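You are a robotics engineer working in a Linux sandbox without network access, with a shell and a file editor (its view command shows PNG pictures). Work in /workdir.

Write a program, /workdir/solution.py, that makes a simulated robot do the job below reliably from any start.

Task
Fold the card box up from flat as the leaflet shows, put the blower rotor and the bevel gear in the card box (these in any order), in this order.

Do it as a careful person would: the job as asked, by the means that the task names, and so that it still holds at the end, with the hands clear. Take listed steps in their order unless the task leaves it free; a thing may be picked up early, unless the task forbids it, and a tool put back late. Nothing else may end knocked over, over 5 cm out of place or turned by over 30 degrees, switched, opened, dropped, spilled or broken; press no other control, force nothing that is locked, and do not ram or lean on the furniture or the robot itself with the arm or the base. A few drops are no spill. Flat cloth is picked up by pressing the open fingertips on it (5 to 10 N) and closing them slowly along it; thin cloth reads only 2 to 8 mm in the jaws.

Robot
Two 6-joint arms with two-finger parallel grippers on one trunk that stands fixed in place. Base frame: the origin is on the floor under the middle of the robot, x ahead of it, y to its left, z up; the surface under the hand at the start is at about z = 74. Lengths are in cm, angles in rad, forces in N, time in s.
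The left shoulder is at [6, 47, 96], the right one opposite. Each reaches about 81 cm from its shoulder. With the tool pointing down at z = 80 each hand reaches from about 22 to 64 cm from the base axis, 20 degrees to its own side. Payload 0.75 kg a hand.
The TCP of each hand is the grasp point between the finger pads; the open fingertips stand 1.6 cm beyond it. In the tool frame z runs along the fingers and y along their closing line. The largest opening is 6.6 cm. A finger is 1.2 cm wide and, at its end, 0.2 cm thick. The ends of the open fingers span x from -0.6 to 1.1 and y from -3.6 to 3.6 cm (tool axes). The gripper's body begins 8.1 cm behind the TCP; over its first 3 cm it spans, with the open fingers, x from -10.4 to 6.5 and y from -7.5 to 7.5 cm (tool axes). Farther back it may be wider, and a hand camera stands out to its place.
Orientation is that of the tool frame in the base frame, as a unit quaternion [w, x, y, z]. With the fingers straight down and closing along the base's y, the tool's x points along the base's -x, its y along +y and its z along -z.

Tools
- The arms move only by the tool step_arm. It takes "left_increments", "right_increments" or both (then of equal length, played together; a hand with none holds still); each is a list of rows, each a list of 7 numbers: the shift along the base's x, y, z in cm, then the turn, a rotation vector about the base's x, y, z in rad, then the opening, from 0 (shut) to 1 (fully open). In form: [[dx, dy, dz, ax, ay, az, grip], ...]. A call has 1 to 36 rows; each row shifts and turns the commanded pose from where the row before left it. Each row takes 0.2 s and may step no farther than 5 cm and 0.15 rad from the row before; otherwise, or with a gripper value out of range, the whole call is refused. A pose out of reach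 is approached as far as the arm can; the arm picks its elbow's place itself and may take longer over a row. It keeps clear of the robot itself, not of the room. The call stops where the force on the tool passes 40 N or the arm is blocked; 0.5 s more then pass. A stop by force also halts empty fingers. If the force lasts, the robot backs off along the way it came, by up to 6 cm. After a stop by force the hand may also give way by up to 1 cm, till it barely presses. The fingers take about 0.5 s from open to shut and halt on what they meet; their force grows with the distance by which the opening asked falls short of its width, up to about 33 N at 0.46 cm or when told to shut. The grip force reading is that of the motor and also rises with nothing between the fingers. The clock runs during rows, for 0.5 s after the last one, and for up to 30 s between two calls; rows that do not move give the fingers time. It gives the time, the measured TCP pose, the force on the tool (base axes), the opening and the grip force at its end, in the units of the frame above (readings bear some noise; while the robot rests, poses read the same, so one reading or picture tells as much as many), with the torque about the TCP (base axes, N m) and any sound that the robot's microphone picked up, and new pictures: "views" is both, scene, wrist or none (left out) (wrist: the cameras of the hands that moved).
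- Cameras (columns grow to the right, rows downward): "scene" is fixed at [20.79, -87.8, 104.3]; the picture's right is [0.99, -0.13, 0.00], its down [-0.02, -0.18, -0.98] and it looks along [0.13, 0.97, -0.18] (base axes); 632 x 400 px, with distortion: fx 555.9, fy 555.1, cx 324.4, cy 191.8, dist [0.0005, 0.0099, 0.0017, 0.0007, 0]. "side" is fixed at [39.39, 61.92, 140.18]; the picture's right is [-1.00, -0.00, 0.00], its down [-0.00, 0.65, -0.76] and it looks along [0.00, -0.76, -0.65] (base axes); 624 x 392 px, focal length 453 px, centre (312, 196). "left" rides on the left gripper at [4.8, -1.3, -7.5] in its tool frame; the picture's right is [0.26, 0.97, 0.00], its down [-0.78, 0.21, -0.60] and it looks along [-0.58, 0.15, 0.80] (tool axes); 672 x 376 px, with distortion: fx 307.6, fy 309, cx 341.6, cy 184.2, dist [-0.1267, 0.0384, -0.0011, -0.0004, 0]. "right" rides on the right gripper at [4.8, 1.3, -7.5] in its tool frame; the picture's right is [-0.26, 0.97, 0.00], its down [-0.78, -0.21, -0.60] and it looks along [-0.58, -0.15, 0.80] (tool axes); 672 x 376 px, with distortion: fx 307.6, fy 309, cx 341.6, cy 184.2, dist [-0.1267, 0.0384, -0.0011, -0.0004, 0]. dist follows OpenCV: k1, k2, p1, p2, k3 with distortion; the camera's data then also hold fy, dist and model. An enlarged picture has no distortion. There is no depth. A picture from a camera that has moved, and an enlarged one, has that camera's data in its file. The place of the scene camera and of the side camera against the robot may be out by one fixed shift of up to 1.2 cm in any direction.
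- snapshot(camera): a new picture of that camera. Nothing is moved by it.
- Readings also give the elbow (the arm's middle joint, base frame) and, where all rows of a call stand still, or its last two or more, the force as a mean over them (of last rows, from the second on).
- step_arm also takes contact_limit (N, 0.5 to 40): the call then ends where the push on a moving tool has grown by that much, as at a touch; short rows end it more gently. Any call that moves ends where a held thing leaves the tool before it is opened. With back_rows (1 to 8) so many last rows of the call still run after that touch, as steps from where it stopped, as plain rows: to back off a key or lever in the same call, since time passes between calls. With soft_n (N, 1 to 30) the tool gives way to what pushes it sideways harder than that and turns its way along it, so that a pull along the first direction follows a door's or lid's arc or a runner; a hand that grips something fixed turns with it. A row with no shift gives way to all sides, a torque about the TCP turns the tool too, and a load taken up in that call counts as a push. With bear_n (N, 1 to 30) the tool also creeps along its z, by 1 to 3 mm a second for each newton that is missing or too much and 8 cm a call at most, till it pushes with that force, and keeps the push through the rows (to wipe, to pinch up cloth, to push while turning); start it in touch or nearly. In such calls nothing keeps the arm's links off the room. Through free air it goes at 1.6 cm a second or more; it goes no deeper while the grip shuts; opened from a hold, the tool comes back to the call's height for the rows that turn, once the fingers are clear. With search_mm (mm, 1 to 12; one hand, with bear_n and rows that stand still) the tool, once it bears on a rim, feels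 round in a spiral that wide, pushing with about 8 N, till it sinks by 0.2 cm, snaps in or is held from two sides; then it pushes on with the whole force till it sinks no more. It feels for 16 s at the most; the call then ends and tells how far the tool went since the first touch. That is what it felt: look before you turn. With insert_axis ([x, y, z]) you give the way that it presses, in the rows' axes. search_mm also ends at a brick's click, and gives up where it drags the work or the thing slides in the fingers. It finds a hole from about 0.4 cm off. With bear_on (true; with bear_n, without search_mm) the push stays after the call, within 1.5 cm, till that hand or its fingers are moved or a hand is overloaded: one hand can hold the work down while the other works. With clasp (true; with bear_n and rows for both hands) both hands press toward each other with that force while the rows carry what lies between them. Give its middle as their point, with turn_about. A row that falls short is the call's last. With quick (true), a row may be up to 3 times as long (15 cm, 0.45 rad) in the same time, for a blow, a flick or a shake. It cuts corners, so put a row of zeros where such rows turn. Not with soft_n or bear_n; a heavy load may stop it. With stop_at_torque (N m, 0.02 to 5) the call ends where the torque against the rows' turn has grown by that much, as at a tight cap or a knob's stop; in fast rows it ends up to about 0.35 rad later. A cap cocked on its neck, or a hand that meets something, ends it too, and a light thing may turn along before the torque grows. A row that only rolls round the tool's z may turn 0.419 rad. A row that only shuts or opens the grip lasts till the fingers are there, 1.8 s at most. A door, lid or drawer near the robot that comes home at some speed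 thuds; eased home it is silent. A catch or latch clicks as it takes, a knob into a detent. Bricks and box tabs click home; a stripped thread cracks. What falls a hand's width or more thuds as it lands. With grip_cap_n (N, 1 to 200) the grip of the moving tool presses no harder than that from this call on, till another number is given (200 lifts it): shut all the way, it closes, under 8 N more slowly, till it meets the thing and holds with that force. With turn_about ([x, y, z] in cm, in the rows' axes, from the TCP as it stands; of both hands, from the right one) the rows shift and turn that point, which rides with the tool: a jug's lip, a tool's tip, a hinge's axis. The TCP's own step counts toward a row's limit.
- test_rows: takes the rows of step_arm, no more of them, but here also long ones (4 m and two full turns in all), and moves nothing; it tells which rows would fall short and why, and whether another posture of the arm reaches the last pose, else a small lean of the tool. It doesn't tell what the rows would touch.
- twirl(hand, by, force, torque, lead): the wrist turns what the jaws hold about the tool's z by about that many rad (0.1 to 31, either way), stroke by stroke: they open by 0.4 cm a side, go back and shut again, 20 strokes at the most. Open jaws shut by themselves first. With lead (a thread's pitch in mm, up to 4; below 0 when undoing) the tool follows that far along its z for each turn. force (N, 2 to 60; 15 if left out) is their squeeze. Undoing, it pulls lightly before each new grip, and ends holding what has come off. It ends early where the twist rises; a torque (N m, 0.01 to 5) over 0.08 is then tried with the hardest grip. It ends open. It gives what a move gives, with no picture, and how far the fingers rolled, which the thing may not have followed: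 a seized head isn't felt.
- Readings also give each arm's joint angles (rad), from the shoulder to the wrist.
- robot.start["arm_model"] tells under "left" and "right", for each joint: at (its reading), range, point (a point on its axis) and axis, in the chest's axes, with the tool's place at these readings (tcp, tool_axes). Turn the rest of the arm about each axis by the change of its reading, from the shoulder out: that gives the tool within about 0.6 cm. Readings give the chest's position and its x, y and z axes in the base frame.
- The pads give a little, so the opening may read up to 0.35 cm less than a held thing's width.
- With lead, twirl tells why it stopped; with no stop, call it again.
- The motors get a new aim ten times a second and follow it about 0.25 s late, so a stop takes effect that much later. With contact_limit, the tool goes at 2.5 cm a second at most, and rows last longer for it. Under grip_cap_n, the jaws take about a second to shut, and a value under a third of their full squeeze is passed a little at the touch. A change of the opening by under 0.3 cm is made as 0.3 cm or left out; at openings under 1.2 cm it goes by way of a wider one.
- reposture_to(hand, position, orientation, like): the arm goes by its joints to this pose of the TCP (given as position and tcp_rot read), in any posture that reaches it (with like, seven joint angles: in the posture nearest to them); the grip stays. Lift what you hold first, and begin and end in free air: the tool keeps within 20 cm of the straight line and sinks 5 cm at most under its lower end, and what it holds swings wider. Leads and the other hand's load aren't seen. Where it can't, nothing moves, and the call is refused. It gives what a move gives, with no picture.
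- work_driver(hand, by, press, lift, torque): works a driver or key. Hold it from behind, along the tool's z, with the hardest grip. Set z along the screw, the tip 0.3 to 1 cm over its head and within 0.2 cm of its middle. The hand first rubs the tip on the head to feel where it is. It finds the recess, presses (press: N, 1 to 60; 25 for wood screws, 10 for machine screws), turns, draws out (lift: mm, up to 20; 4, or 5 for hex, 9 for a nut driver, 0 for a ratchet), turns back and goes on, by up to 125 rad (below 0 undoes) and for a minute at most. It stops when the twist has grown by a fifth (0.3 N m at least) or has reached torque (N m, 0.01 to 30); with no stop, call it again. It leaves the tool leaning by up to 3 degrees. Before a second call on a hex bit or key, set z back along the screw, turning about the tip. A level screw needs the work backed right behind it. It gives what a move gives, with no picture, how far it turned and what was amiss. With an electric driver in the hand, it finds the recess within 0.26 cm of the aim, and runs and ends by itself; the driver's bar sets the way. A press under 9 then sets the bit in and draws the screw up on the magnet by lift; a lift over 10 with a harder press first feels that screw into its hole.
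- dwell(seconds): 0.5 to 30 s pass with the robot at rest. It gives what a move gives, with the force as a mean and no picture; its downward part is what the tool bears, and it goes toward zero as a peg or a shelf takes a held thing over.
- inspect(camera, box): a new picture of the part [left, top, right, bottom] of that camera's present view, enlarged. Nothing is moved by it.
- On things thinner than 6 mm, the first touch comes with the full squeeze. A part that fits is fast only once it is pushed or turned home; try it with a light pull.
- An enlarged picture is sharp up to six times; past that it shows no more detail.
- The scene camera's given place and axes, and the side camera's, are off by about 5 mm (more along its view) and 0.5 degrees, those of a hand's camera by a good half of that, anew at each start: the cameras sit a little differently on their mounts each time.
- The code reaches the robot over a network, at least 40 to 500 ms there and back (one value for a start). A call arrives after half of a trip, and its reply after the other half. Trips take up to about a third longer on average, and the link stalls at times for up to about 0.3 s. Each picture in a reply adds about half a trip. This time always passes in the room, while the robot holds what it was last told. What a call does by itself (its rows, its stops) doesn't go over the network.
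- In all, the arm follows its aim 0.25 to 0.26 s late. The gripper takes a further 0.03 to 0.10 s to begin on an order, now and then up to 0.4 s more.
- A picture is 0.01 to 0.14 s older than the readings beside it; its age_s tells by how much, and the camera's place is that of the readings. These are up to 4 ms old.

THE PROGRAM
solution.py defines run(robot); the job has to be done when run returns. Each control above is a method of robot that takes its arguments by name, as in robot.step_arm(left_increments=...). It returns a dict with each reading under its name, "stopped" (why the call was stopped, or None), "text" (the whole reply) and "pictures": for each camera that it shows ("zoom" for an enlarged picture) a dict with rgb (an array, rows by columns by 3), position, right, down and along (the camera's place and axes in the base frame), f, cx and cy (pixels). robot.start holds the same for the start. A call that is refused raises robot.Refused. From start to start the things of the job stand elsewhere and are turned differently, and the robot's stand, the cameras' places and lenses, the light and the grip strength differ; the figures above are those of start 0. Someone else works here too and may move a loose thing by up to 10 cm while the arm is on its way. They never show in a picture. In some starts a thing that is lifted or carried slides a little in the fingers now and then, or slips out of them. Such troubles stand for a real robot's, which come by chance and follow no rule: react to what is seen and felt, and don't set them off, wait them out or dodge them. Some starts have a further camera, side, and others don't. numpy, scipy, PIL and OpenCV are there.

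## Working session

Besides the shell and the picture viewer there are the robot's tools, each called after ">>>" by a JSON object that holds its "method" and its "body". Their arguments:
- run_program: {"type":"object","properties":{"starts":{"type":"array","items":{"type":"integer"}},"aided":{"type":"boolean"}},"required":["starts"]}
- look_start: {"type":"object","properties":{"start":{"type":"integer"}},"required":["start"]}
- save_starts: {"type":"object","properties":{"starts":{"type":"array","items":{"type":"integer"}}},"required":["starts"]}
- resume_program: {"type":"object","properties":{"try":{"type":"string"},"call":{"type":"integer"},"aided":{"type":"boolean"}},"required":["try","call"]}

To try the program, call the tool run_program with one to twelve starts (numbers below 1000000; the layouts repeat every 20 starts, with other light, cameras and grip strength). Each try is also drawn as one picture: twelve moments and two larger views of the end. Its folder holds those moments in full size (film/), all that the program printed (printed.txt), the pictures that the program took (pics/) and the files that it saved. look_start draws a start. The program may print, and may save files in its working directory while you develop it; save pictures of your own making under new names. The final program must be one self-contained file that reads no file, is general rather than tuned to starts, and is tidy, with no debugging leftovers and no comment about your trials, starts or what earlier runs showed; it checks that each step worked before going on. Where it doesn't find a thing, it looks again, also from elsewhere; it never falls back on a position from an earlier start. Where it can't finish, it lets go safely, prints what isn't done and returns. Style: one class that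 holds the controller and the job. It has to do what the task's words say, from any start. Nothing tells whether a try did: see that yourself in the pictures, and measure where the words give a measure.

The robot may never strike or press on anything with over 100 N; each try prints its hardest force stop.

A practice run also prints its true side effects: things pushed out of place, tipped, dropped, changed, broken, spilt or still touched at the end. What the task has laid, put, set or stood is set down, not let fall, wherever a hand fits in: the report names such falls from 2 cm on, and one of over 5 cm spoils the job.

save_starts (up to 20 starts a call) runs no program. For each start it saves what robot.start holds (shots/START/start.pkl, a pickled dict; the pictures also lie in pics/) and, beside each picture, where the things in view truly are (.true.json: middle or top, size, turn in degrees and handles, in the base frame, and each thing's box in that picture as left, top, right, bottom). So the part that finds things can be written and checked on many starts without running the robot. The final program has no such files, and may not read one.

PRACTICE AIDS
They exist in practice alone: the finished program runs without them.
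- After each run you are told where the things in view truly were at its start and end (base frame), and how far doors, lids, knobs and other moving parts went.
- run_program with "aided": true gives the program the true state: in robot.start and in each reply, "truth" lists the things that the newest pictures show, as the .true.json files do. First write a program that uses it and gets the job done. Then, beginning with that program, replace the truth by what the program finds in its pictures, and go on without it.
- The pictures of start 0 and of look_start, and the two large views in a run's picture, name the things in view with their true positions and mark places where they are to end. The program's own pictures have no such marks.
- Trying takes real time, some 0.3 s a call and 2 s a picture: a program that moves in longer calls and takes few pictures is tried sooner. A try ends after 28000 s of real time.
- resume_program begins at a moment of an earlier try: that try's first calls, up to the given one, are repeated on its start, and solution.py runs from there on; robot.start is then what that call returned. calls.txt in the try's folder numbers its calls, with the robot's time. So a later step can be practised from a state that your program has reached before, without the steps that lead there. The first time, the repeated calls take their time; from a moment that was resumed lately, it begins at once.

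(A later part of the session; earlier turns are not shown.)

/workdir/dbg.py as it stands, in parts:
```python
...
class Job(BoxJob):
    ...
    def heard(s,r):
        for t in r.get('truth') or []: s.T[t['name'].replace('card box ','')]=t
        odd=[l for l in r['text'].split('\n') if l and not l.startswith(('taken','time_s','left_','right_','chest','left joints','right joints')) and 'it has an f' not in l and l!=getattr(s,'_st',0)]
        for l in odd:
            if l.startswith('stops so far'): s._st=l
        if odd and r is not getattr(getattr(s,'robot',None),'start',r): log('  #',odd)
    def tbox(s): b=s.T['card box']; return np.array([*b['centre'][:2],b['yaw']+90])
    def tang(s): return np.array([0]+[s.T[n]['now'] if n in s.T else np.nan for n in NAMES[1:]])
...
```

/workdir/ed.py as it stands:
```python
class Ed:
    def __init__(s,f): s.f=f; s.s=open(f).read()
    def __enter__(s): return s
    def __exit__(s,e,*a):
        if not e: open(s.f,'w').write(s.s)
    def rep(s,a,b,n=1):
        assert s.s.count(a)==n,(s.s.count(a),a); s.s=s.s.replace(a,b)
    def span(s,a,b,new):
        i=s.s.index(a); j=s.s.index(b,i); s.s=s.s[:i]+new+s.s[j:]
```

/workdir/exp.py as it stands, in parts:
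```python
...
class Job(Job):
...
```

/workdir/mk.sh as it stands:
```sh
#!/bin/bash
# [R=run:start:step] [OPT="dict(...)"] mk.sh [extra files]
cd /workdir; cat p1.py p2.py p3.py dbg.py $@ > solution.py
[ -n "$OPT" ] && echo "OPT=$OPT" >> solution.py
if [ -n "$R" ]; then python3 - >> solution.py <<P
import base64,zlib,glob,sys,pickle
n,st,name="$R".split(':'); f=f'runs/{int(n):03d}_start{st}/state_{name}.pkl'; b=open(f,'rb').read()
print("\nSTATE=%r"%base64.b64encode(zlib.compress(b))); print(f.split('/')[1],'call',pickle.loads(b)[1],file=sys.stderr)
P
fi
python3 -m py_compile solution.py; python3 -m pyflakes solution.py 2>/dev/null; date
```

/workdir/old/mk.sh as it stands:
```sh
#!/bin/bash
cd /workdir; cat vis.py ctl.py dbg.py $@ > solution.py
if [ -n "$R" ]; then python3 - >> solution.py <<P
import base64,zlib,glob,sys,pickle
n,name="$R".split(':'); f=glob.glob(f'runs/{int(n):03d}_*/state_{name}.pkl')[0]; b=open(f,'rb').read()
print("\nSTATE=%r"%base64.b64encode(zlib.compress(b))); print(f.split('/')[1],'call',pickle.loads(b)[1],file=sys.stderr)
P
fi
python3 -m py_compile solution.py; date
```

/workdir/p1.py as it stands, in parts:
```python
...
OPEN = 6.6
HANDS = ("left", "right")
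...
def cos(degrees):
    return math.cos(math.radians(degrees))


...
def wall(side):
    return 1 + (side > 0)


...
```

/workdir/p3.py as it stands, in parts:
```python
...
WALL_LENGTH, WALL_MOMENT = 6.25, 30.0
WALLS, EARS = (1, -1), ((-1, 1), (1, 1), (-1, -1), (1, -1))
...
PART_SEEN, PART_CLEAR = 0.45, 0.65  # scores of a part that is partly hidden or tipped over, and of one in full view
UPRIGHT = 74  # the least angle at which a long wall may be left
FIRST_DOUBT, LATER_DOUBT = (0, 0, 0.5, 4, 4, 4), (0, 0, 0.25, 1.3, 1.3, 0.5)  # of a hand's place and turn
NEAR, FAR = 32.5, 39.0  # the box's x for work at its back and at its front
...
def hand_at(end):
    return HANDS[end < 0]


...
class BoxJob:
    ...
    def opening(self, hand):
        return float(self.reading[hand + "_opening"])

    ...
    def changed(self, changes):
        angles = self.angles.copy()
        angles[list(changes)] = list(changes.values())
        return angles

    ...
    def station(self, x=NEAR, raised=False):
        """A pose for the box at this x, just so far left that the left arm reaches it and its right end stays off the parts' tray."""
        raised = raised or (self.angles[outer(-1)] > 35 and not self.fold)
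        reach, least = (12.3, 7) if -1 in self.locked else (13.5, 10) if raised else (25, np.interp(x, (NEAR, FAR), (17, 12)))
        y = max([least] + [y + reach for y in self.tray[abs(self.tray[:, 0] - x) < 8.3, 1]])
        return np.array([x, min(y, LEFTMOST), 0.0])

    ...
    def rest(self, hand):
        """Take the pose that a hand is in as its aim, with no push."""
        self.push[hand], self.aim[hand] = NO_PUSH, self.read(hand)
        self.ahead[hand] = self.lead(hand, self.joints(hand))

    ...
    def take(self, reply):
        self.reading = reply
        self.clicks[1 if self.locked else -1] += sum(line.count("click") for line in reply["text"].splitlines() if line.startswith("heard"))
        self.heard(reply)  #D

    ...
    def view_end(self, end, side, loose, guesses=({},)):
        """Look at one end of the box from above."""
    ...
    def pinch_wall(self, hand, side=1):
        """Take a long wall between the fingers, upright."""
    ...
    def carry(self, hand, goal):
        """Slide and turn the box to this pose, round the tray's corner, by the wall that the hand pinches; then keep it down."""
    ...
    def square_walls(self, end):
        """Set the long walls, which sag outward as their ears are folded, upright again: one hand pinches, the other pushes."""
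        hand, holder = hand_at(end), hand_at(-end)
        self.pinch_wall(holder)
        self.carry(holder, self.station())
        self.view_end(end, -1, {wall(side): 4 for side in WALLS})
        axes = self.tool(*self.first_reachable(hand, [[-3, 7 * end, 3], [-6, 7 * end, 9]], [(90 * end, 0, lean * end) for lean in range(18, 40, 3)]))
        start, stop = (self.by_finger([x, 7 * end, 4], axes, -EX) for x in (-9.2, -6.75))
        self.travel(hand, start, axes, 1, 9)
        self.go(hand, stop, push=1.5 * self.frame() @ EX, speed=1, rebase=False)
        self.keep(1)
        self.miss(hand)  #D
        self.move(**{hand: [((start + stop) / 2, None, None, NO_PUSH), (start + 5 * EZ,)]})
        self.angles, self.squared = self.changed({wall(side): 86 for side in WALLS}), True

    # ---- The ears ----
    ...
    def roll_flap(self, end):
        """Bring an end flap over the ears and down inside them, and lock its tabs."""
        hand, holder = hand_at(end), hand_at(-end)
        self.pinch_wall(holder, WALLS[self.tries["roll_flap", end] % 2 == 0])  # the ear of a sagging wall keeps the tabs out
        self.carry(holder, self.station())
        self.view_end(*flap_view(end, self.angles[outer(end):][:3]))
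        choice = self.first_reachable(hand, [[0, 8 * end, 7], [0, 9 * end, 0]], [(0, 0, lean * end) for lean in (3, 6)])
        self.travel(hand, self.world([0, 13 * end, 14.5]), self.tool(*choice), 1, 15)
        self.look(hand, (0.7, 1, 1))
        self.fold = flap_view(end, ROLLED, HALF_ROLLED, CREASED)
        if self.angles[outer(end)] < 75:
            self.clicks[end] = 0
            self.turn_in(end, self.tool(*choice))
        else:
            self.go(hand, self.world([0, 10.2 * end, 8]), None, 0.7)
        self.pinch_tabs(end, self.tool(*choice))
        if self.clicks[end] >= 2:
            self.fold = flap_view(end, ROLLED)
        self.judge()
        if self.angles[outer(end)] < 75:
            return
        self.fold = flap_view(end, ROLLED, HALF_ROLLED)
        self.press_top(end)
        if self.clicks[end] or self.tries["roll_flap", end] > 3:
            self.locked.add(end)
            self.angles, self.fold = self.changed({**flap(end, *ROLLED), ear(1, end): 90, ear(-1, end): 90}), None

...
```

```bash
cd /workdir && sed -n 607,622p p3.py | cut -c1-170 && python3 - <<'E'
from ed import Ed
with Ed('p3.py') as e:
    e.rep('''        hand, holder = hand_at(end), hand_at(-end)
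        self.pinch_wall(holder)
        self.carry(holder, self.station())
        self.view_end(end, -1, {wall(side): 4 for side in WALLS})
''','''        hand, holder, again = hand_at(end), hand_at(-end), self.tries["square_walls", end] > 1
        view = end, -1, {wall(side): 4 for side in WALLS}, [{}, {wall(-1): 86}, {wall(-1): 66}]
        self.pinch_wall(holder)
        self.carry(holder, self.station(NEAR + 2 * again))
        self.view_end(*view)
        outside = -7.9 - 0.6 * again - WALL_LENGTH * cos(min(self.angles[wall(-1)], 77))
''')
    e.rep('''for x in (-9.2, -6.75))''','''for x in (outside, -6.75))''')
    e.rep('''        self.angles, self.squared = self.changed({wall(side): 86 for side in WALLS}), True
''','''        self.angles[wall(-1)] = 86
        self.view_end(*view)
        self.squared = self.angles[wall(-1)] > SQUARE - 4 or self.tries["square_walls", end] > 3
''')
    e.rep('''UPRIGHT = 74  # the least angle at which a long wall may be left
''','''UPRIGHT, SQUARE = 74, 82  # the least angles at which a long wall may be left, and at which a flap rolls over its ear
''')
    e.rep('''        self.pinch_wall(holder, WALLS[self.tries["roll_flap", end] % 2 == 0])  # the ear of a sagging wall keeps the tabs out
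''','''        sags = self.angles[wall(-1)] < SQUARE or self.tries["roll_flap", end] % 2 == 0
        self.pinch_wall(holder, -1 if sags else 1)  # the ear of a sagging wall keeps the tabs out
''')
E
cat > take.py <<'E'

def begin(robot):
    """Take over a foreign try at any moment: the mounts come from STATE, the folds from the truth."""
    import base64,zlib
    d,_,start,pics=pickle.loads(zlib.decompress(base64.b64decode(STATE))); robot.start=dict(start,pictures=pics); robot.calls=OPT.pop('call')
    x=Job.__new__(Job); x.__dict__.update(d); x.robot=robot
    x.take(robot.dwell(seconds=0.5))
    for c in ('scene','side','left','right'):
        with contextlib.suppress(Exception): x.heard(robot.snapshot(camera=c))
    for h in HANDS: x.grip[h]=float(x.opening(h)>1)*x.opening(h)/OPEN; x.rest(h)
    x.box,x.angles=x.tbox(),np.nan_to_num(x.tang()).round(); x.tries=collections.Counter(OPT.pop('tries',{}))
    x.pinching,x.fold,x.seen,x.squared,x.tucked,x.locked=None,None,False,OPT.pop('squared',False),{3,4,5,6},set()
    x.angles[1]+=OPT.pop('bias',0)
    return x
E
OPT="dict(until='fold_ear')" ./mk.sh
```

```text
    def square_walls(self, end):
        """Set the long walls, which sag outward as their ears are folded, upright again: one hand pinches, the other pushes."""
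        hand, holder = hand_at(end), hand_at(-end)
        self.pinch_wall(holder)
        self.carry(holder, self.station())
        self.view_end(end, -1, {wall(side): 4 for side in WALLS})
        axes = self.tool(*self.first_reachable(hand, [[-3, 7 * end, 3], [-6, 7 * end, 9]], [(90 * end, 0, lean * end) for lean in range(18, 40, 3)]))
        start, stop = (self.by_finger([x, 7 * end, 4], axes, -EX) for x in (-9.2, -6.75))
        self.travel(hand, start, axes, 1, 9)
        self.go(hand, stop, push=1.5 * self.frame() @ EX, speed=1, rebase=False)
        self.keep(1)
        self.miss(hand)  #D
        self.move(**{hand: [((start + stop) / 2, None, None, NO_PUSH), (start + 5 * EZ,)]})
        self.angles, self.squared = self.changed({wall(side): 86 for side in WALLS}), True

    # ---- The ears ----
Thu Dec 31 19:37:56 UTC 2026
```

>>> {"method": "run_program", "body": {"starts": [129], "aided": true}}

```text
start 129: the program ran to its end; ended at 211 s after 151 calls; force stops 0; side effects: om box is still touched; picture: runs/116_start129/film.png
truly, at the start (base frame, cm): card box middle [34.0, 18.9, 74.1], turned -67.0 degrees; blower rotor middle [38.0, -21.6, 75.7], turned -68.0 degrees; card box inside top [34.4, 19.0, 74.3], turned -67.0 degrees; bevel gear middle [45.5, -18.6, 75.6], turned -68.0 degrees; order tray middle [41.8, -20.1, 74.6], turned -68.0 degrees; card box right inner wall middle [42.1, -0.4, 74.1], turned to 0.0 degrees (shut 90.0, open 0.0); card box right front ear middle [30.3, 2.7, 74.1], turned to 0.0 degrees (shut 90.0, open 0.0); card box right wall top middle [40.8, 2.8, 74.1], turned to 0.0 degrees (shut 90.0, open 0.0); card box back wall middle [43.0, 22.7, 74.1], turned to 0.0 degrees (shut 90.0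, open 0.0); card box right outer wall middle [39.4, 6.0, 74.1], turned to 0.0 degrees (shut 90.0, open 0.0); card box front wall middle [24.9, 15.0, 74.1], turned to 0.0 degrees (shut 90.0, open 0.0); card box left outer wall middle [28.5, 31.8, 74.1], turned to 0.0 degrees (shut 90.0, open 0.0); card box left back ear middle [37.6, 35.0, 74.1], turned to 0.0 degrees (shut 90.0, open 0.0); card box right back ear middle [48.1, 10.2, 74.1], turned to 0.0 degrees (shut 90.0, open 0.0); card box left wall top middle [27.2, 35.0, 74.1], turned to 0.0 degrees (shut 90.0, open 0.0); card box left front ear middle [19.8, 27.5, 74.1], turned to 0.0 degrees (shut 90.0, open 0.0)
truly, at the end (base frame, cm): card box middle [38.6, 11.8, 74.1], turned -91.0 degrees; blower rotor middle [38.0, -21.6, 75.7], turned -68.0 degrees; card box inside top [39.0, 11.8, 74.3], turned -91.0 degrees; bevel gear middle [45.5, -18.6, 75.6], turned -68.0 degrees; card box right outer wall middle [38.3, -2.2, 74.1], turned to 0.0 degrees (shut 90.0, open 0.0); card box right back ear middle [45.8, -1.8, 77.1], turned to -14.4 degrees (shut 90.0, open 0.0); card box right wall top middle [38.2, -5.7, 74.2], turned to 0.3 degrees (shut 90.0, open 0.0); card box right front ear middle [30.8, -1.4, 77.1], turned to -12.6 degrees (shut 90.0, open 0.0); card box right inner wall middle [38.1, -9.1, 74.2], turned to -0.0 degrees (shut 90.0, open 0.0); card box back wall middle [45.4, 11.6, 77.3], turned to 87.6 degrees (shut 90.0, open 0.0); card box front wall middle [31.8, 11.9, 77.3], turned to 87.0 degrees (shut 90.0, open 0.0); card box left front ear middle [31.5, 25.4, 77.1], turned to -12.6 degrees (shut 90.0, open 0.0); card box left back ear middle [46.5, 25.0, 77.1], turned to -14.4 degrees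 (shut 90.0, open 0.0); card box left outer wall middle [39.0, 25.8, 74.1], turned to -0.0 degrees (shut 90.0, open 0.0); card box left wall top middle [39.1, 29.3, 74.2], turned to 0.2 degrees (shut 90.0, open 0.0); order tray middle [41.8, -20.1, 74.6], turned -68.0 degrees
truly, parts that move: card box right inner wall turns from 90 (shut) to 0 (open) degrees: 0 at the start, 0 to 0 on the way, -0 at the end; card box right front ear turns from 90 (shut) to 0 (open) degrees: 0 at the start, -27 to 1.1 on the way, -12.6 at the end; card box right wall top turns from 90 (shut) to 0 (open) degrees: 0 at the start, 0 to 0.3 on the way, 0.3 at the end; card box back wall turns from 90 (shut) to 0 (open) degrees: 0 at the start, 0 to 147.6 on the way, 87.6 at the end; card box right outer wall turns from 90 (shut) to 0 (open) degrees: 0 at the start, 0 to 1.6 on the way, 0 at the end; card box front wall turns from 90 (shut) to 0 (open) degrees: 0 at the start, 0 to 146.1 on the way, 87 at the end; card box left outer wall turns from 90 (shut) to 0 (open) degrees: 0 at the start, 0 to 0 on the way, -0 at the end; card box left back ear turns from 90 (shut) to 0 (open) degrees: 0 at the start, -30.5 to 0 on the way, -14.4 at the end
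```

```bash
cd /workdir && cp final_110.bak solution.py; grep STEP runs/116_start129/log.txt | cut -c1-120
```

```text
STEP 1 survey  call 0 t0 |  box[34.  18.9 23. ] t0
STEP 2 slide_blank  call 6 t4 |  box[34.  18.9 23. ] t0
STEP 3 survey  call 17 t26 |  box[33.3 15.6 -1. ] t0
STEP 4 open_wall 1 call 25 t38 |  box[33.3 15.6 -1. ] t0
STEP 5 raise_wall 1 call 57 t76 | B20 rf1 box[32.  15.5  3. ] t0
STEP 6 straighten 39.0 call 82 t121 | B88 rf1 rb-14 lb-14 box[31.9 15.7  4. ] t0
STEP 7 open_wall -1 call 92 t137 | B88 rf1 rb-14 lb-14 box[38.9 12.6 -2. ] t0
STEP 8 raise_wall -1 call 125 t167 | F25 B88 rf1 rb-14 lb-14 box[37.9 11.6  1. ] t0
STEP 9 fold_ear -1 1 call 151 t211 | F87 B88 rf-13 lf-13 rb-14 lb-14 box[38.6 11.8 -1. ] t0
```

```bash
cd /workdir && R=116:129:9 OPT="dict(call=267,until='crease_flap 1',maxfail=6,maxrep=4,tmax=1800)" ./mk.sh take.py
```

```text
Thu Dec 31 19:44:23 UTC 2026116_start129 call 151
```

>>> {"method": "resume_program", "body": {"try": "110_start129", "call": 267, "aided": true}}

```text
start 129: the program ran to its end; ended at 722 s after 169 calls; force stops 0; side effects: om box front is still touched; picture: runs/117_start129/film.png
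truly, at the start (base frame, cm): card box middle [34.0, 18.9, 74.1], turned -67.0 degrees; blower rotor middle [38.0, -21.6, 75.7], turned -68.0 degrees; card box inside top [34.4, 19.0, 74.3], turned -67.0 degrees; bevel gear middle [45.5, -18.6, 75.6], turned -68.0 degrees; order tray middle [41.8, -20.1, 74.6], turned -68.0 degrees; card box right inner wall middle [42.1, -0.4, 74.1], turned to 0.0 degrees (shut 90.0, open 0.0); card box right front ear middle [30.3, 2.7, 74.1], turned to 0.0 degrees (shut 90.0, open 0.0); card box right wall top middle [40.8, 2.8, 74.1], turned to 0.0 degrees (shut 90.0, open 0.0); card box back wall middle [43.0, 22.7, 74.1], turned to 0.0 degrees (shut 90.0, open 0.0); card box right outer wall middle [39.4, 6.0, 74.1], turned to 0.0 degrees (shut 90.0, open 0.0); card box front wall middle [24.9, 15.0, 74.1], turned to 0.0 degrees (shut 90.0, open 0.0); card box left outer wall middle [28.5, 31.8, 74.1], turned to 0.0 degrees (shut 90.0, open 0.0); card box left back ear middle [37.6, 35.0, 74.1], turned to 0.0 degrees (shut 90.0, open 0.0); card box right back ear middle [48.1, 10.2, 74.1], turned to 0.0 degrees (shut 90.0, open 0.0); card box left wall top middle [27.2, 35.0, 74.1], turned to 0.0 degrees (shut 90.0, open 0.0); card box left front ear middle [19.8, 27.5, 74.1], turned to 0.0 degrees (shut 90.0, open 0.0)
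truly, at the end (base frame, cm): card box middle [31.5, 9.8, 74.2], turned -93.0 degrees; blower rotor middle [38.0, -21.6, 75.7], turned -68.0 degrees; card box inside top [31.9, 9.7, 74.3], turned -93.0 degrees; bevel gear middle [45.5, -18.6, 75.6], turned -68.0 degrees; card box front wall middle [24.8, 10.2, 77.3], turned to 88.3 degrees (shut 90.0, open 0.0); card box left front ear middle [28.4, 20.6, 77.3], turned to 87.4 degrees (shut 90.0, open 0.0); card box right inner wall middle [30.8, -2.2, 80.8], turned to 74.6 degrees (shut 90.0, open 0.0); card box left back ear middle [35.9, 19.9, 77.3], turned to 92.5 degrees (shut 90.0, open 0.0); card box left outer wall middle [32.4, 23.7, 74.2], turned to 0.1 degrees (shut 90.0, open 0.0); card box back wall middle [38.3, 9.4, 77.3], turned to 87.9 degrees (shut 90.0, open 0.0); card box right wall top middle [30.6, -5.1, 79.4], turned to 34.2 degrees (shut 90.0, open 0.0); card box right back ear middle [34.7, -1.0, 77.3], turned to 88.9 degrees (shut 90.0, open 0.0); card box left wall top middle [32.6, 27.2, 74.2], turned to 0.1 degrees (shut 90.0, open 0.0); card box right outer wall middle [30.8, -3.0, 76.6], turned to 50.8 degrees (shut 90.0, open 0.0); card box left inner wall middle [32.8, 30.6, 74.2], turned to -0.1 degrees (shut 90.0, open 0.0); order tray middle [41.8, -20.1, 74.6], turned -68.0 degrees
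truly, parts that move: card box right inner wall turns from 90 (shut) to 0 (open) degrees: 0 at the start, -0.1 to 125.4 on the way, 74.6 at the end; card box right front ear turns from 90 (shut) to 0 (open) degrees: 0 at the start, -26.3 to 110.7 on the way, 85.8 at the end; card box right wall top turns from 90 (shut) to 0 (open) degrees: 0 at the start, 0 to 60.2 on the way, 34.2 at the end; card box back wall turns from 90 (shut) to 0 (open) degrees: 0 at the start, 0 to 147 on the way, 87.9 at the end; card box right outer wall turns from 90 (shut) to 0 (open) degrees: 0 at the start, -0.2 to 91 on the way, 50.8 at the end; card box front wall turns from 90 (shut) to 0 (open) degrees: 0 at the start, 0 to 145.8 on the way, 88.3 at the end; card box left outer wall turns from 90 (shut) to 0 (open) degrees: 0 at the start, 0 to 2.4 on the way, 0.1 at the end; card box left back ear turns from 90 (shut) to 0 (open) degrees: 0 at the start, -27.9 to 156.1 on the way, 92.5 at the end
```

```bash
cd /workdir && cp final_110.bak solution.py; grep -v "^ axes\|^ top\|^ inward" runs/117_start129/log.txt | cut -c1-200
```

```text
STEP 9 survey  call 272 t444 | F71 B88 rf65 lf88 rb103 lb93 Lo1 box[30.5 16.7  1. ] t1
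 look27 l 13+66/135 13+77/136 13+82/136 box [ 0.1 -0.5  0.2] dz -0.56 w [ 2.6 -3.3 -0.8] F68 B84 rf65 lf80 rb103 lb88 Lo1
 look28 l 21+69/154 20+81/160 21+87/152 box [-0.1 -0.  -1. ] dz -0.37 w [ 1.6 -3.4 -0.8] F69 B83 rf63 lf87 rb105 lb93 Lo1
 look29 r 26+24/55 box [-0.1 -0.  -1. ] dz -0.24 w [-2.8  2.3 -2.1] F69 B83 rf63 lf87 rb105 lb93 Lo1
 look30 r 46+-6/9 box [-0.1 -0.  -1. ] dz -0.24 w [-0.5  2.4 -1.8] F69 B83 rf63 lf87 rb105 lb93 Lo1
 part blower rotor 0.97 [ 37.84 -21.14  74.  ] [38.0, -21.6, 75.7]
 part bevel gear 0.87 [ 45.13 -18.17  74.  ] [45.5, -18.6, 75.6]
STEP 10 square_walls -1 call 279 t452 | F71 B88 rf64 lf88 rb103 lb93 Lo1 box[30.5 16.7  1. ] t0
 look31 l 9+69/109 box [ 0.2 -0.3  0.5] dz -0.27 w [ 1.9 -2.3 -0.9] F69 B85 rf63 lf87 rb105 lb93 Lo1
 pinched t464 l [6.9 3.4 3.2] F [-4.  2.  1.] op 0.2/33 | F71 B88 rf64 lf88 rb103 lb93 Lo1 box[30.3 16.8 -1. ] t0
 carried t466 l [7.1 3.3 3.2] F [-2.  0. 10.] op 0.2/33 | F71 B88 rf64 lf88 rb103 lb93 Lo1 box[32.3 17.3 -2. ] t0
 look32 r 15+101/87 15+111/87 17+122/82 box [-0.5  0.6  0.4] dz -0.33 w [-1.5  2.5 -2.1] F70 B89 rf63 lf87 rb105 lb93 Lo1
   m[0.2 -0.1 0.2] [-6 -9 1] [-3.7 -6.5 4.3] H[0.3 -0.1 -0.0] [-3 1 10] [7.2 3.2 3.2] F92 B88 rf64 lf88 rb103 lb93 Lo1 box[32.3 17.3 -2. ] t0
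 look33 r 18+78/76 18+88/76 24+95/71 box [-0.5  0.8  0.4] dz -0.20 w [-0.9  2.7 -2.1] F86 B89 rf63 lf87 rb105 lb93 Lo1
STEP 11 crease_flap -1 call 293 t479 | F88 B88 rf64 lf88 rb103 lb93 Lo1 box[32.3 17.3 -2. ] t0
 carried t480 l [7.7 2.4 3.2] F [-2. -0. 10.] op 0.2/33 | F88 B88 rf64 lf88 rb103 lb93 Lo1 box[32.3 17.3 -2. ] t0
 look34 r 15+124/100 box [-0.3  0.8  0.7] dz -0.25 w [-0.7  2.5 -2.1] F86 B89 rf62 lf87 rb105 lb93 Ro1 Lo1
 look35 r 24+55/50 box [-0.2 -0.2  0.3] dz -0.27 w [-1.4  2.7 -2. ] F86 B89 rf62 lf87 rb105 lb93 Ro1 Lo1
 lifted t489 l [7.2 3.5 8. ] F [ 0.  0. -4.] op 0.2/33 | F87 B72 rf64 lf88 rb103 lb93 Lo1 box[32.6 17.5 -2. ] t17
   m[0.0 0.0 0.0] [-3 -6 2] [2.4 -20.4 4.0] H[0.3 0.4 0.2] [3 2 -3] [6.7 3.2 8.1] F87 B72 rf64 lf88 rb103 lb93 Ro1 Lo1 box[33.  17.8 -2. ] t18
   m[-0.1 0.3 0.0] [1 0 -5] [3.3 -19.0 6.8] H[-0.2 0.7 -0.0] [-1 4 15] [7.2 3.3 3.2] F83 B88 rf65 lf88 rb103 lb93 Ro20 Rt8 Ri7 Lo0 box[31.9 18.1 -2. ] t1
   m[-0.2 0.6 0.4] [-4 -5 0] [3.2 -15.5 10.9] H[-0.2 0.7 -0.0] [-4 7 14] [7.2 3.3 3.2] F74 B87 rf71 lf88 rb103 lb93 Ro44 Rt9 Ri8 Lo0 box[31.9 18.1 -2. ] t0
 look36 r 15+120/76 881+115/47 box [-0.2 -0.3 -0.5] dz -0.30 w [-2.   3.1 -2. ] F86 B89 rf62 lf87 rb105 lb93 Ro46 Rt8 Ri8 Lo1
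   m[-0.2 0.7 0.4] [4 4 -2] [3.0 -10.9 12.9] H[0.1 0.4 0.0] [-3 8 10] [7.1 3.3 3.3] F74 B88 rf82 lf88 rb103 lb93 Ro69 Rt9 Ri8 Lo0 box[32.2 10.8 -3. ] t0
   m[-0.3 0.6 0.9] [-3 -6 3] [2.6 -4.2 11.3] H[0.1 0.4 -0.0] [-4 7 10] [7.1 3.4 3.2] F74 B88 rf95 lf88 rb103 lb93 Ro91 Rt36 Ri14 Lo0 box[32.3 10.7 -3. ] t0
   m[-0.3 0.1 0.1] [4 5 -2] [3.0 -15.2 10.6] H[0.2 0.3 -0.0] [-2 3 10] [7.1 3.3 3.2] F74 B88 rf74 lf88 rb103 lb93 Ro49 Rt19 Ri1 Lo0 box[32.3 10.7 -3. ] t0
 look37 r 23+143/45 33+185/48 94+158/36 box [-1.3  0.5  3.8] dz -0.53 w [-2.2  2.7 -2.1] F86 B89 rf63 lf87 rb106 lb93 Ro49 Rt20 Ri-1 Lo1
STEP 12 roll_flap -1 call 312 t513 | F74 B88 rf74 lf88 rb103 lb93 Ro49 Rt19 Ri1 Lo0 box[32.3 10.7 -3. ] t0
 carried t516 l [8.7 2.5 3.3] F [-2.  2.  6.] op 0.2/32 | F74 B89 rf74 lf88 rb103 lb93 Ro48 Rt19 Ri1 box[33.9  9.5 -3. ] t0
 look38 r 26+123/49 box [-1.8  0.9  5.2] dz -0.39 w [-1.5  2.5 -2.1] F86 B89 rf65 lf87 rb110 lb93 Ro48 Rt19 Ri-2 Lo1
 look39 r 48+135/48 box [-1.5  0.4  4.9] dz -0.16 w [-0.8  2.4 -2. ] F86 B89 rf65 lf87 rb110 lb93 Ro48 Rt19 Ri-2 Lo1
   m[-0.1 0.1 0.0] [-3 -8 3] [-0.6 -10.5 7.9] H[0.1 0.1 0.0] [-0 1 6] [7.1 3.4 3.3] F75 B89 rf98 lf88 rb103 lb93 Ro91 Rt49 Ri12 box[33.9  9.5 -3. ] t0
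   m[0.2 -0.0 1.2] [-4 -4 16] [-0.5 -9.3 5.1] H[0.1 0.1 0.0] [-1 1 7] [7.1 3.3 3.3] F75 B89 rf94 lf88 rb108 lb93 Ro91 Rt31 Ri87 box[33.9  9.6 -3. ] t0
   m[0.1 0.8 2.4] [-2 6 19] [-0.5 -8.9 5.0] H[0.1 0.1 0.0] [-0 -0 8] [7.1 3.4 3.2] F76 B89 rf89 lf88 rb103 lb93 Ro89 Rt24 Ri103 box[33.9  9.5 -3. ] t0
 shut t534 r [ 0.4 -9.2  4.1] F [-3. -1. 24.] op 3.1/33 | F77 B89 rf89 lf88 rb98 lb93 Ro89 Rt26 Ri110 box[33.9  9.5 -3. ] t0
 shut t538 r [ -1.  -10.4   2.8] F [ 9.  4. 15.] op 2.0/33 | F80 B88 rf90 lf88 rb91 lb93 Ro90 Rt44 Ri117 box[32.9  8.7 -4. ] t0
 shut t543 r [  0.8 -10.2   0. ] F [-7. -6.  5.] op 2.6/33 | F82 B89 rf90 lf88 rb90 lb93 Ro90 Rt37 Ri124 box[33.6  8.8 -1. ] t1
 shut t547 r [  0.3 -10.6   0.5] F [ 5. 12. -2.] op 2.6/33 | F82 B90 rf90 lf88 rb90 lb93 Ro90 Rt36 Ri125 Lo1 box[33.3  8.4 -2. ] t2
 shut t552 r [ -1.  -11.1   1.1] F [ 7.  4. -2.] op 1.0/33 | F83 B91 rf90 lf87 rb90 lb93 Ro90 Rt57 Ri122 Lo2 box[32.7  8.6 -5. ] t5
 down t553 r [ -1.2 -11.2   0.8] F [6. 6. 1.] op 1.0/11 | F83 B91 rf90 lf87 rb90 lb93 Ro90 Rt59 Ri120 Lo2 box[32.5  8.5 -5. ] t4
 shut t558 r [  2.3 -10.5   2.2] F [-2. -2.  5.] op 0.8/33 | F83 B89 rf90 lf87 rb90 lb93 Ro90 Rt57 Ri122 Lo1 box[33.9  9.4 -3. ] t1
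 down t560 r [  2.4 -10.5   2.1] F [-4. -1. 16.] op 0.9/13 | F83 B89 rf90 lf87 rb90 lb93 Ro90 Rt60 Ri120 Lo1 box[34.   9.4 -2. ] t0
 look40 r 18+199/88 35+242/68 427+191/38 box [-0.7  0.7  1.9] dz -0.33 w [-0.9  3.1 -1.9] F86 B89 rf65 lf87 rb114 lb93 Ro49 Rt53 Ri59 Lo1
STEP 13 roll_flap -1 call 345 t568 | F83 B89 rf81 lf87 rb90 lb93 Ro50 Rt32 Ri74 Lo1 box[34.   9.4 -3. ] t0
 look41 l 8+112/72 box [-0.   0.2  2.1] dz -0.35 w [ 1.8 -1.2 -0.9] F85 B87 rf65 lf87 rb114 lb93 Ro49 Rt53 Ri59 Lo1
 pinched t578 l [-6.6  3.3  3.2] F [-2.  4.  2.] op 0.2/33 | F86 B88 rf84 lf87 rb90 lb93 Ro48 Rt32 Ri74 box[33.6  9.3 -3. ] t0
 carried t578 l [-6.6  3.2  3.2] F [-1.  2.  7.] op 0.2/33 | F87 B88 rf84 lf87 rb90 lb93 Ro48 Rt32 Ri74 box[33.6  9.2 -3. ] t0
 look42 r 17+160/103 box [-0.3  0.6  0.4] dz -0.21 w [-0.6  2.8 -1.9] F85 B87 rf65 lf87 rb114 lb93 Ro48 Rt50 Ri58 Lo1
 look43 r 8+98/49 box [-0.6  0.5  1.7] dz -0.14 w [-0.7  2.6 -2. ] F85 B87 rf65 lf87 rb114 lb93 Ro48 Rt50 Ri58 Lo1
   m[0.1 0.3 0.4] [-4 -8 3] [-0.3 -8.2 6.1] H[0.0 -0.1 -0.0] [-0 4 9] [-6.4 3.3 3.2] F87 B88 rf90 lf87 rb90 lb93 Ro90 Rt32 Ri74 box[33.6  9.2 -4. ] t0
   m[0.1 0.9 0.5] [-2 -8 3] [-0.5 -8.3 4.4] H[0.1 -0.0 -0.0] [-2 3 10] [-6.4 3.4 3.2] F87 B88 rf90 lf87 rb90 lb93 Ro89 Rt37 Ri86 box[33.7  9.3 -3. ] t0
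   m[-0.1 -0.9 -0.1] [-2 -1 2] [-0.3 -10.5 2.4] H[0.1 -0.1 -0.0] [-0 1 8] [-6.4 3.3 3.2] F87 B88 rf90 lf87 rb90 lb93 Ro90 Rt52 Ri123 box[33.6  9.2 -4. ] t0
 shut t596 r [  0.  -10.6   1.3] F [-1. -1.  6.] op 0.8/33 | F88 B88 rf90 lf87 rb90 lb93 Ro90 Rt58 Ri122 box[33.5  9.  -4. ] t0
 down t598 r [  0.  -10.6   1.2] F [ 1. -1. 18.] op 0.9/12 | F88 B88 rf90 lf87 rb90 lb93 Ro90 Rt60 Ri119 box[33.5  9.  -4. ] t0
 shut t602 r [ -3.1 -10.4   1.4] F [3. 5. 0.] op 0.8/33 | F88 B88 rf90 lf87 rb90 lb93 Ro90 Rt57 Ri122 box[33.5  9.1 -4. ] t0
 down t604 r [ -3.3 -10.5   1.4] F [ 0.  0. 14.] op 0.9/12 | F88 B88 rf90 lf87 rb90 lb93 Ro90 Rt60 Ri120 box[33.4  8.9 -5. ] t0
 shut t609 r [  3.  -10.5   1.6] F [-4. -6.  2.] op 0.8/34 | F88 B88 rf90 lf87 rb90 lb93 Ro90 Rt57 Ri122 box[33.5  9.1 -3. ] t0
 down t611 r [  3.  -10.5   1.5] F [-1.  1. 17.] op 0.9/12 | F88 B88 rf90 lf87 rb90 lb93 Ro90 Rt60 Ri120 box[33.5  9.1 -3. ] t0
 look44 r 19+170/86 31+223/72 380+166/41 box [-0.4  0.6  0.8] dz 0.02 w [ 0.1  2.7 -1.9] F85 B87 rf65 lf87 rb116 lb93 Ro52 Rt51 Ri58 Lo1
STEP 14 roll_flap -1 call 375 t619 | F88 B88 rf85 lf87 rb89 lb93 Ro51 Rt34 Ri74 box[33.5  9.  -4. ] t0
 look45 l 9+103/122 box [ 0.3 -0.1  1.1] dz -0.36 w [ 2.1 -2.2 -0.9] F85 B88 rf65 lf87 rb116 lb93 Ro52 Rt51 Ri58 Lo1
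 pinched t628 l [6.8 3.2 3.3] F [-5.  4.  2.] op 0.2/33 | F86 B89 rf84 lf87 rb89 lb93 Ro51 Rt34 Ri74 box[33.5  9.  -5. ] t0
 carried t630 l [7.  3.2 3.2] F [ 5. -4.  5.] op 0.2/33 | F86 B89 rf84 lf87 rb89 lb93 Ro50 Rt34 Ri74 box[32.3 10.1 -2. ] t0
 look46 r 24+172/92 box [-0.6  0.6  1.3] dz -0.01 w [-0.4  2.6 -1.9] F85 B88 rf65 lf87 rb115 lb93 Ro51 Rt51 Ri58 Lo1
 look47 r 9+88/47 box [-0.6  0.6  1.5] dz -0.01 w [-0.6  2.5 -2. ] F85 B88 rf65 lf87 rb115 lb93 Ro51 Rt51 Ri58 Lo1
   m[-0.1 0.3 0.4] [-3 -8 1] [-0.4 -8.3 6.1] H[0.1 0.1 -0.0] [4 -1 4] [7.1 3.3 3.2] F84 B89 rf90 lf87 rb90 lb93 Ro89 Rt34 Ri74 box[32.2 10.2 -2. ] t0
   m[-0.3 1.0 0.5] [-4 -7 2] [-0.4 -8.5 4.5] H[0.1 0.2 -0.1] [2 -1 5] [7.1 3.4 3.2] F84 B89 rf89 lf87 rb91 lb93 Ro88 Rt38 Ri87 box[32.2 10.4 -3. ] t0
   m[-0.0 -0.7 -0.0] [-1 3 2] [-0.1 -10.3 2.5] H[-0.0 0.1 -0.1] [2 0 5] [7.1 3.4 3.2] F85 B89 rf90 lf87 rb90 lb93 Ro90 Rt51 Ri122 box[32.1 10.1 -2. ] t0
 shut t648 r [ -0.1 -10.6   1.2] F [-2. -0.  3.] op 0.8/33 | F85 B89 rf90 lf87 rb90 lb93 Ro90 Rt58 Ri122 box[32.   9.9 -1. ] t0
 down t649 r [ -0.1 -10.5   1.1] F [-1. -2. 19.] op 0.9/12 | F85 B89 rf90 lf87 rb90 lb93 Ro90 Rt60 Ri119 box[32. 10. -1.] t0
 shut t654 r [ -3.1 -10.2   1.7] F [4. 7. 0.] op 0.8/33 | F85 B89 rf90 lf87 rb90 lb93 Ro90 Rt58 Ri122 box[32.  10.2 -2. ] t0
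 down t656 r [ -3.2 -10.3   1.7] F [ 2.  2. 14.] op 0.9/12 | F85 B89 rf90 lf87 rb90 lb93 Ro90 Rt60 Ri120 box[31.9 10.1 -2. ] t0
 shut t661 r [  2.8 -10.4   1.6] F [-4. -5.  3.] op 0.8/33 | F85 B89 rf90 lf87 rb90 lb93 Ro90 Rt58 Ri122 box[32.1 10.2 -2. ] t0
 down t663 r [  2.8 -10.4   1.6] F [-2. -0. 18.] op 0.9/11 | F85 B90 rf90 lf87 rb90 lb93 Ro90 Rt60 Ri120 box[32.1 10.2 -2. ] t0
 look48 r 16+180/93 32+223/72 410+176/38 box [-0.6  0.6  1. ] dz -0.13 w [-0.8  2.6 -2. ] F85 B88 rf65 lf87 rb116 lb93 Ro50 Rt54 Ri59 Lo1
STEP 15 roll_flap -1 call 406 t670 | F85 B89 rf83 lf87 rb90 lb93 Ro50 Rt34 Ri75 box[32.  10.2 -2. ] t0
 look49 l 8+117/69 box [0.2 0.3 1.9] dz -0.28 w [ 1.9 -1.8 -1. ] F85 B87 rf65 lf87 rb116 lb93 Ro50 Rt54 Ri59 Lo1
 pinched t680 l [-6.7  3.2  3.4] F [-3.  3.  2.] op 0.2/33 | F87 B88 rf85 lf87 rb90 lb93 Ro48 Rt34 Ri75 box[31.8 10.1 -2. ] t0
 carried t681 l [-6.7  3.1  3.3] F [-1.  5.  7.] op 0.2/33 | F88 B88 rf85 lf87 rb90 lb93 Ro48 Rt34 Ri74 box[31.7 10.  -2. ] t0
 look50 r 13+171/99 box [-0.1  0.5  0.2] dz -0.24 w [-1.   2.1 -2. ] F85 B87 rf65 lf87 rb116 lb93 Ro49 Rt52 Ri59 Lo1
 look51 r 9+92/47 box [-0.3  0.4  1.4] dz -0.11 w [-1.2  1.8 -2. ] F85 B87 rf65 lf87 rb116 lb93 Ro49 Rt52 Ri59 Lo1
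   m[0.2 0.4 0.4] [-4 -10 6] [0.0 -8.2 6.1] H[0.0 -0.0 -0.0] [-0 5 9] [-6.3 3.3 3.3] F88 B88 rf90 lf87 rb90 lb93 Ro90 Rt34 Ri74 box[31.7 10.  -3. ] t0
   m[0.3 1.1 0.4] [-2 -8 2] [-0.1 -8.4 4.4] H[0.0 0.0 -0.0] [-1 3 9] [-6.3 3.2 3.3] F88 B88 rf90 lf87 rb91 lb93 Ro90 Rt38 Ri85 box[31.8 10.2 -2. ] t0
   m[0.0 -0.5 -0.1] [-2 1 3] [-0.1 -10.2 2.4] H[0.0 -0.1 -0.0] [-0 3 8] [-6.3 3.3 3.3] F88 B88 rf90 lf87 rb90 lb92 Ro90 Rt51 Ri120 box[31.7  9.9 -3. ] t0
 shut t698 r [  0.2 -10.5   1.2] F [0. 1. 4.] op 0.8/33 | F88 B88 rf90 lf87 rb90 lb92 Ro90 Rt58 Ri122 box[31.6  9.8 -3. ] t0
 down t700 r [  0.2 -10.5   1.1] F [-0. -3. 18.] op 0.9/12 | F88 B88 rf90 lf87 rb90 lb92 Ro90 Rt60 Ri119 box[31.6  9.8 -3. ] t0
 shut t705 r [ -3.2 -10.3   1.7] F [ 3.  4. -0.] op 0.8/33 | F88 B88 rf90 lf87 rb90 lb92 Ro90 Rt57 Ri122 box[31.6  9.9 -3. ] t0
 down t707 r [ -3.4 -10.4   1.6] F [ 2.  6. 14.] op 0.9/12 | F88 B88 rf90 lf87 rb90 lb92 Ro90 Rt60 Ri120 box[31.5  9.7 -4. ] t0
 shut t712 r [  3.2 -10.5   1.5] F [-5. -7.  3.] op 0.8/33 | F88 B88 rf90 lf87 rb90 lb92 Ro90 Rt58 Ri122 box[31.6  9.9 -3. ] t0
 down t714 r [  3.2 -10.5   1.5] F [-2.  1. 16.] op 0.9/12 | F88 B88 rf90 lf87 rb90 lb92 Ro90 Rt60 Ri120 box[31.6  9.9 -3. ] t0
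 look52 r 15+171/84 32+220/76 361+165/39 box [-0.1  0.3  0.2] dz -0.05 w [-0.6  1.9 -2. ] F85 B87 rf65 lf87 rb115 lb93 Ro54 Rt51 Ri57 Lo1
STEP 16 roll_flap -1 call 436 t722 | F88 B88 rf86 lf87 rb89 lb92 Ro51 Rt34 Ri75 box[31.5  9.8 -3. ] t0
stop
```

```bash
cd /workdir && md5sum solution.py final_110.bak && wc -l p1.py p2.py p3.py solution.py && diff p3_110.bak p3.py; ls runs | tail -5
```

```text
fa17da9eaa40800a22cd6a62e9020437  solution.py
fa17da9eaa40800a22cd6a62e9020437  final_110.bak
   153 p1.py
   264 p2.py
   953 p3.py
  1324 solution.py
  2694 total
18c18
< UPRIGHT = 74  # the least angle at which a long wall may be left
---
> UPRIGHT, SQUARE = 74, 82  # the least angles at which a long wall may be left, and at which a flap rolls over its ear
609c609,610
<         hand, holder = hand_at(end), hand_at(-end)
---
>         hand, holder, again = hand_at(end), hand_at(-end), self.tries["square_walls", end] > 1
>         view = end, -1, {wall(side): 4 for side in WALLS}, [{}, {wall(-1): 86}, {wall(-1): 66}]
611,612c612,614
<         self.carry(holder, self.station())
<         self.view_end(end, -1, {wall(side): 4 for side in WALLS})
---
>         self.carry(holder, self.station(NEAR + 2 * again))
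>         self.view_end(*view)
>         outside = -7.9 - 0.6 * again - WALL_LENGTH * cos(min(self.angles[wall(-1)], 77))
614c616
<         start, stop = (self.by_finger([x, 7 * end, 4], axes, -EX) for x in (-9.2, -6.75))
---
>         start, stop = (self.by_finger([x, 7 * end, 4], axes, -EX) for x in (outside, -6.75))
620c622,624
<         self.angles, self.squared = self.changed({wall(side): 86 for side in WALLS}), True
---
>         self.angles[wall(-1)] = 86
>         self.view_end(*view)
>         self.squared = self.angles[wall(-1)] > SQUARE - 4 or self.tries["square_walls", end] > 3
729c733,734
<         self.pinch_wall(holder, WALLS[self.tries["roll_flap", end] % 2 == 0])  # the ear of a sagging wall keeps the tabs out
---
>         sags = self.angles[wall(-1)] < SQUARE or self.tries["roll_flap", end] % 2 == 0
>         self.pinch_wall(holder, -1 if sags else 1)  # the ear of a sagging wall keeps the tabs out
113_start129
114_start129
115_start129
116_start129
117_start129
```

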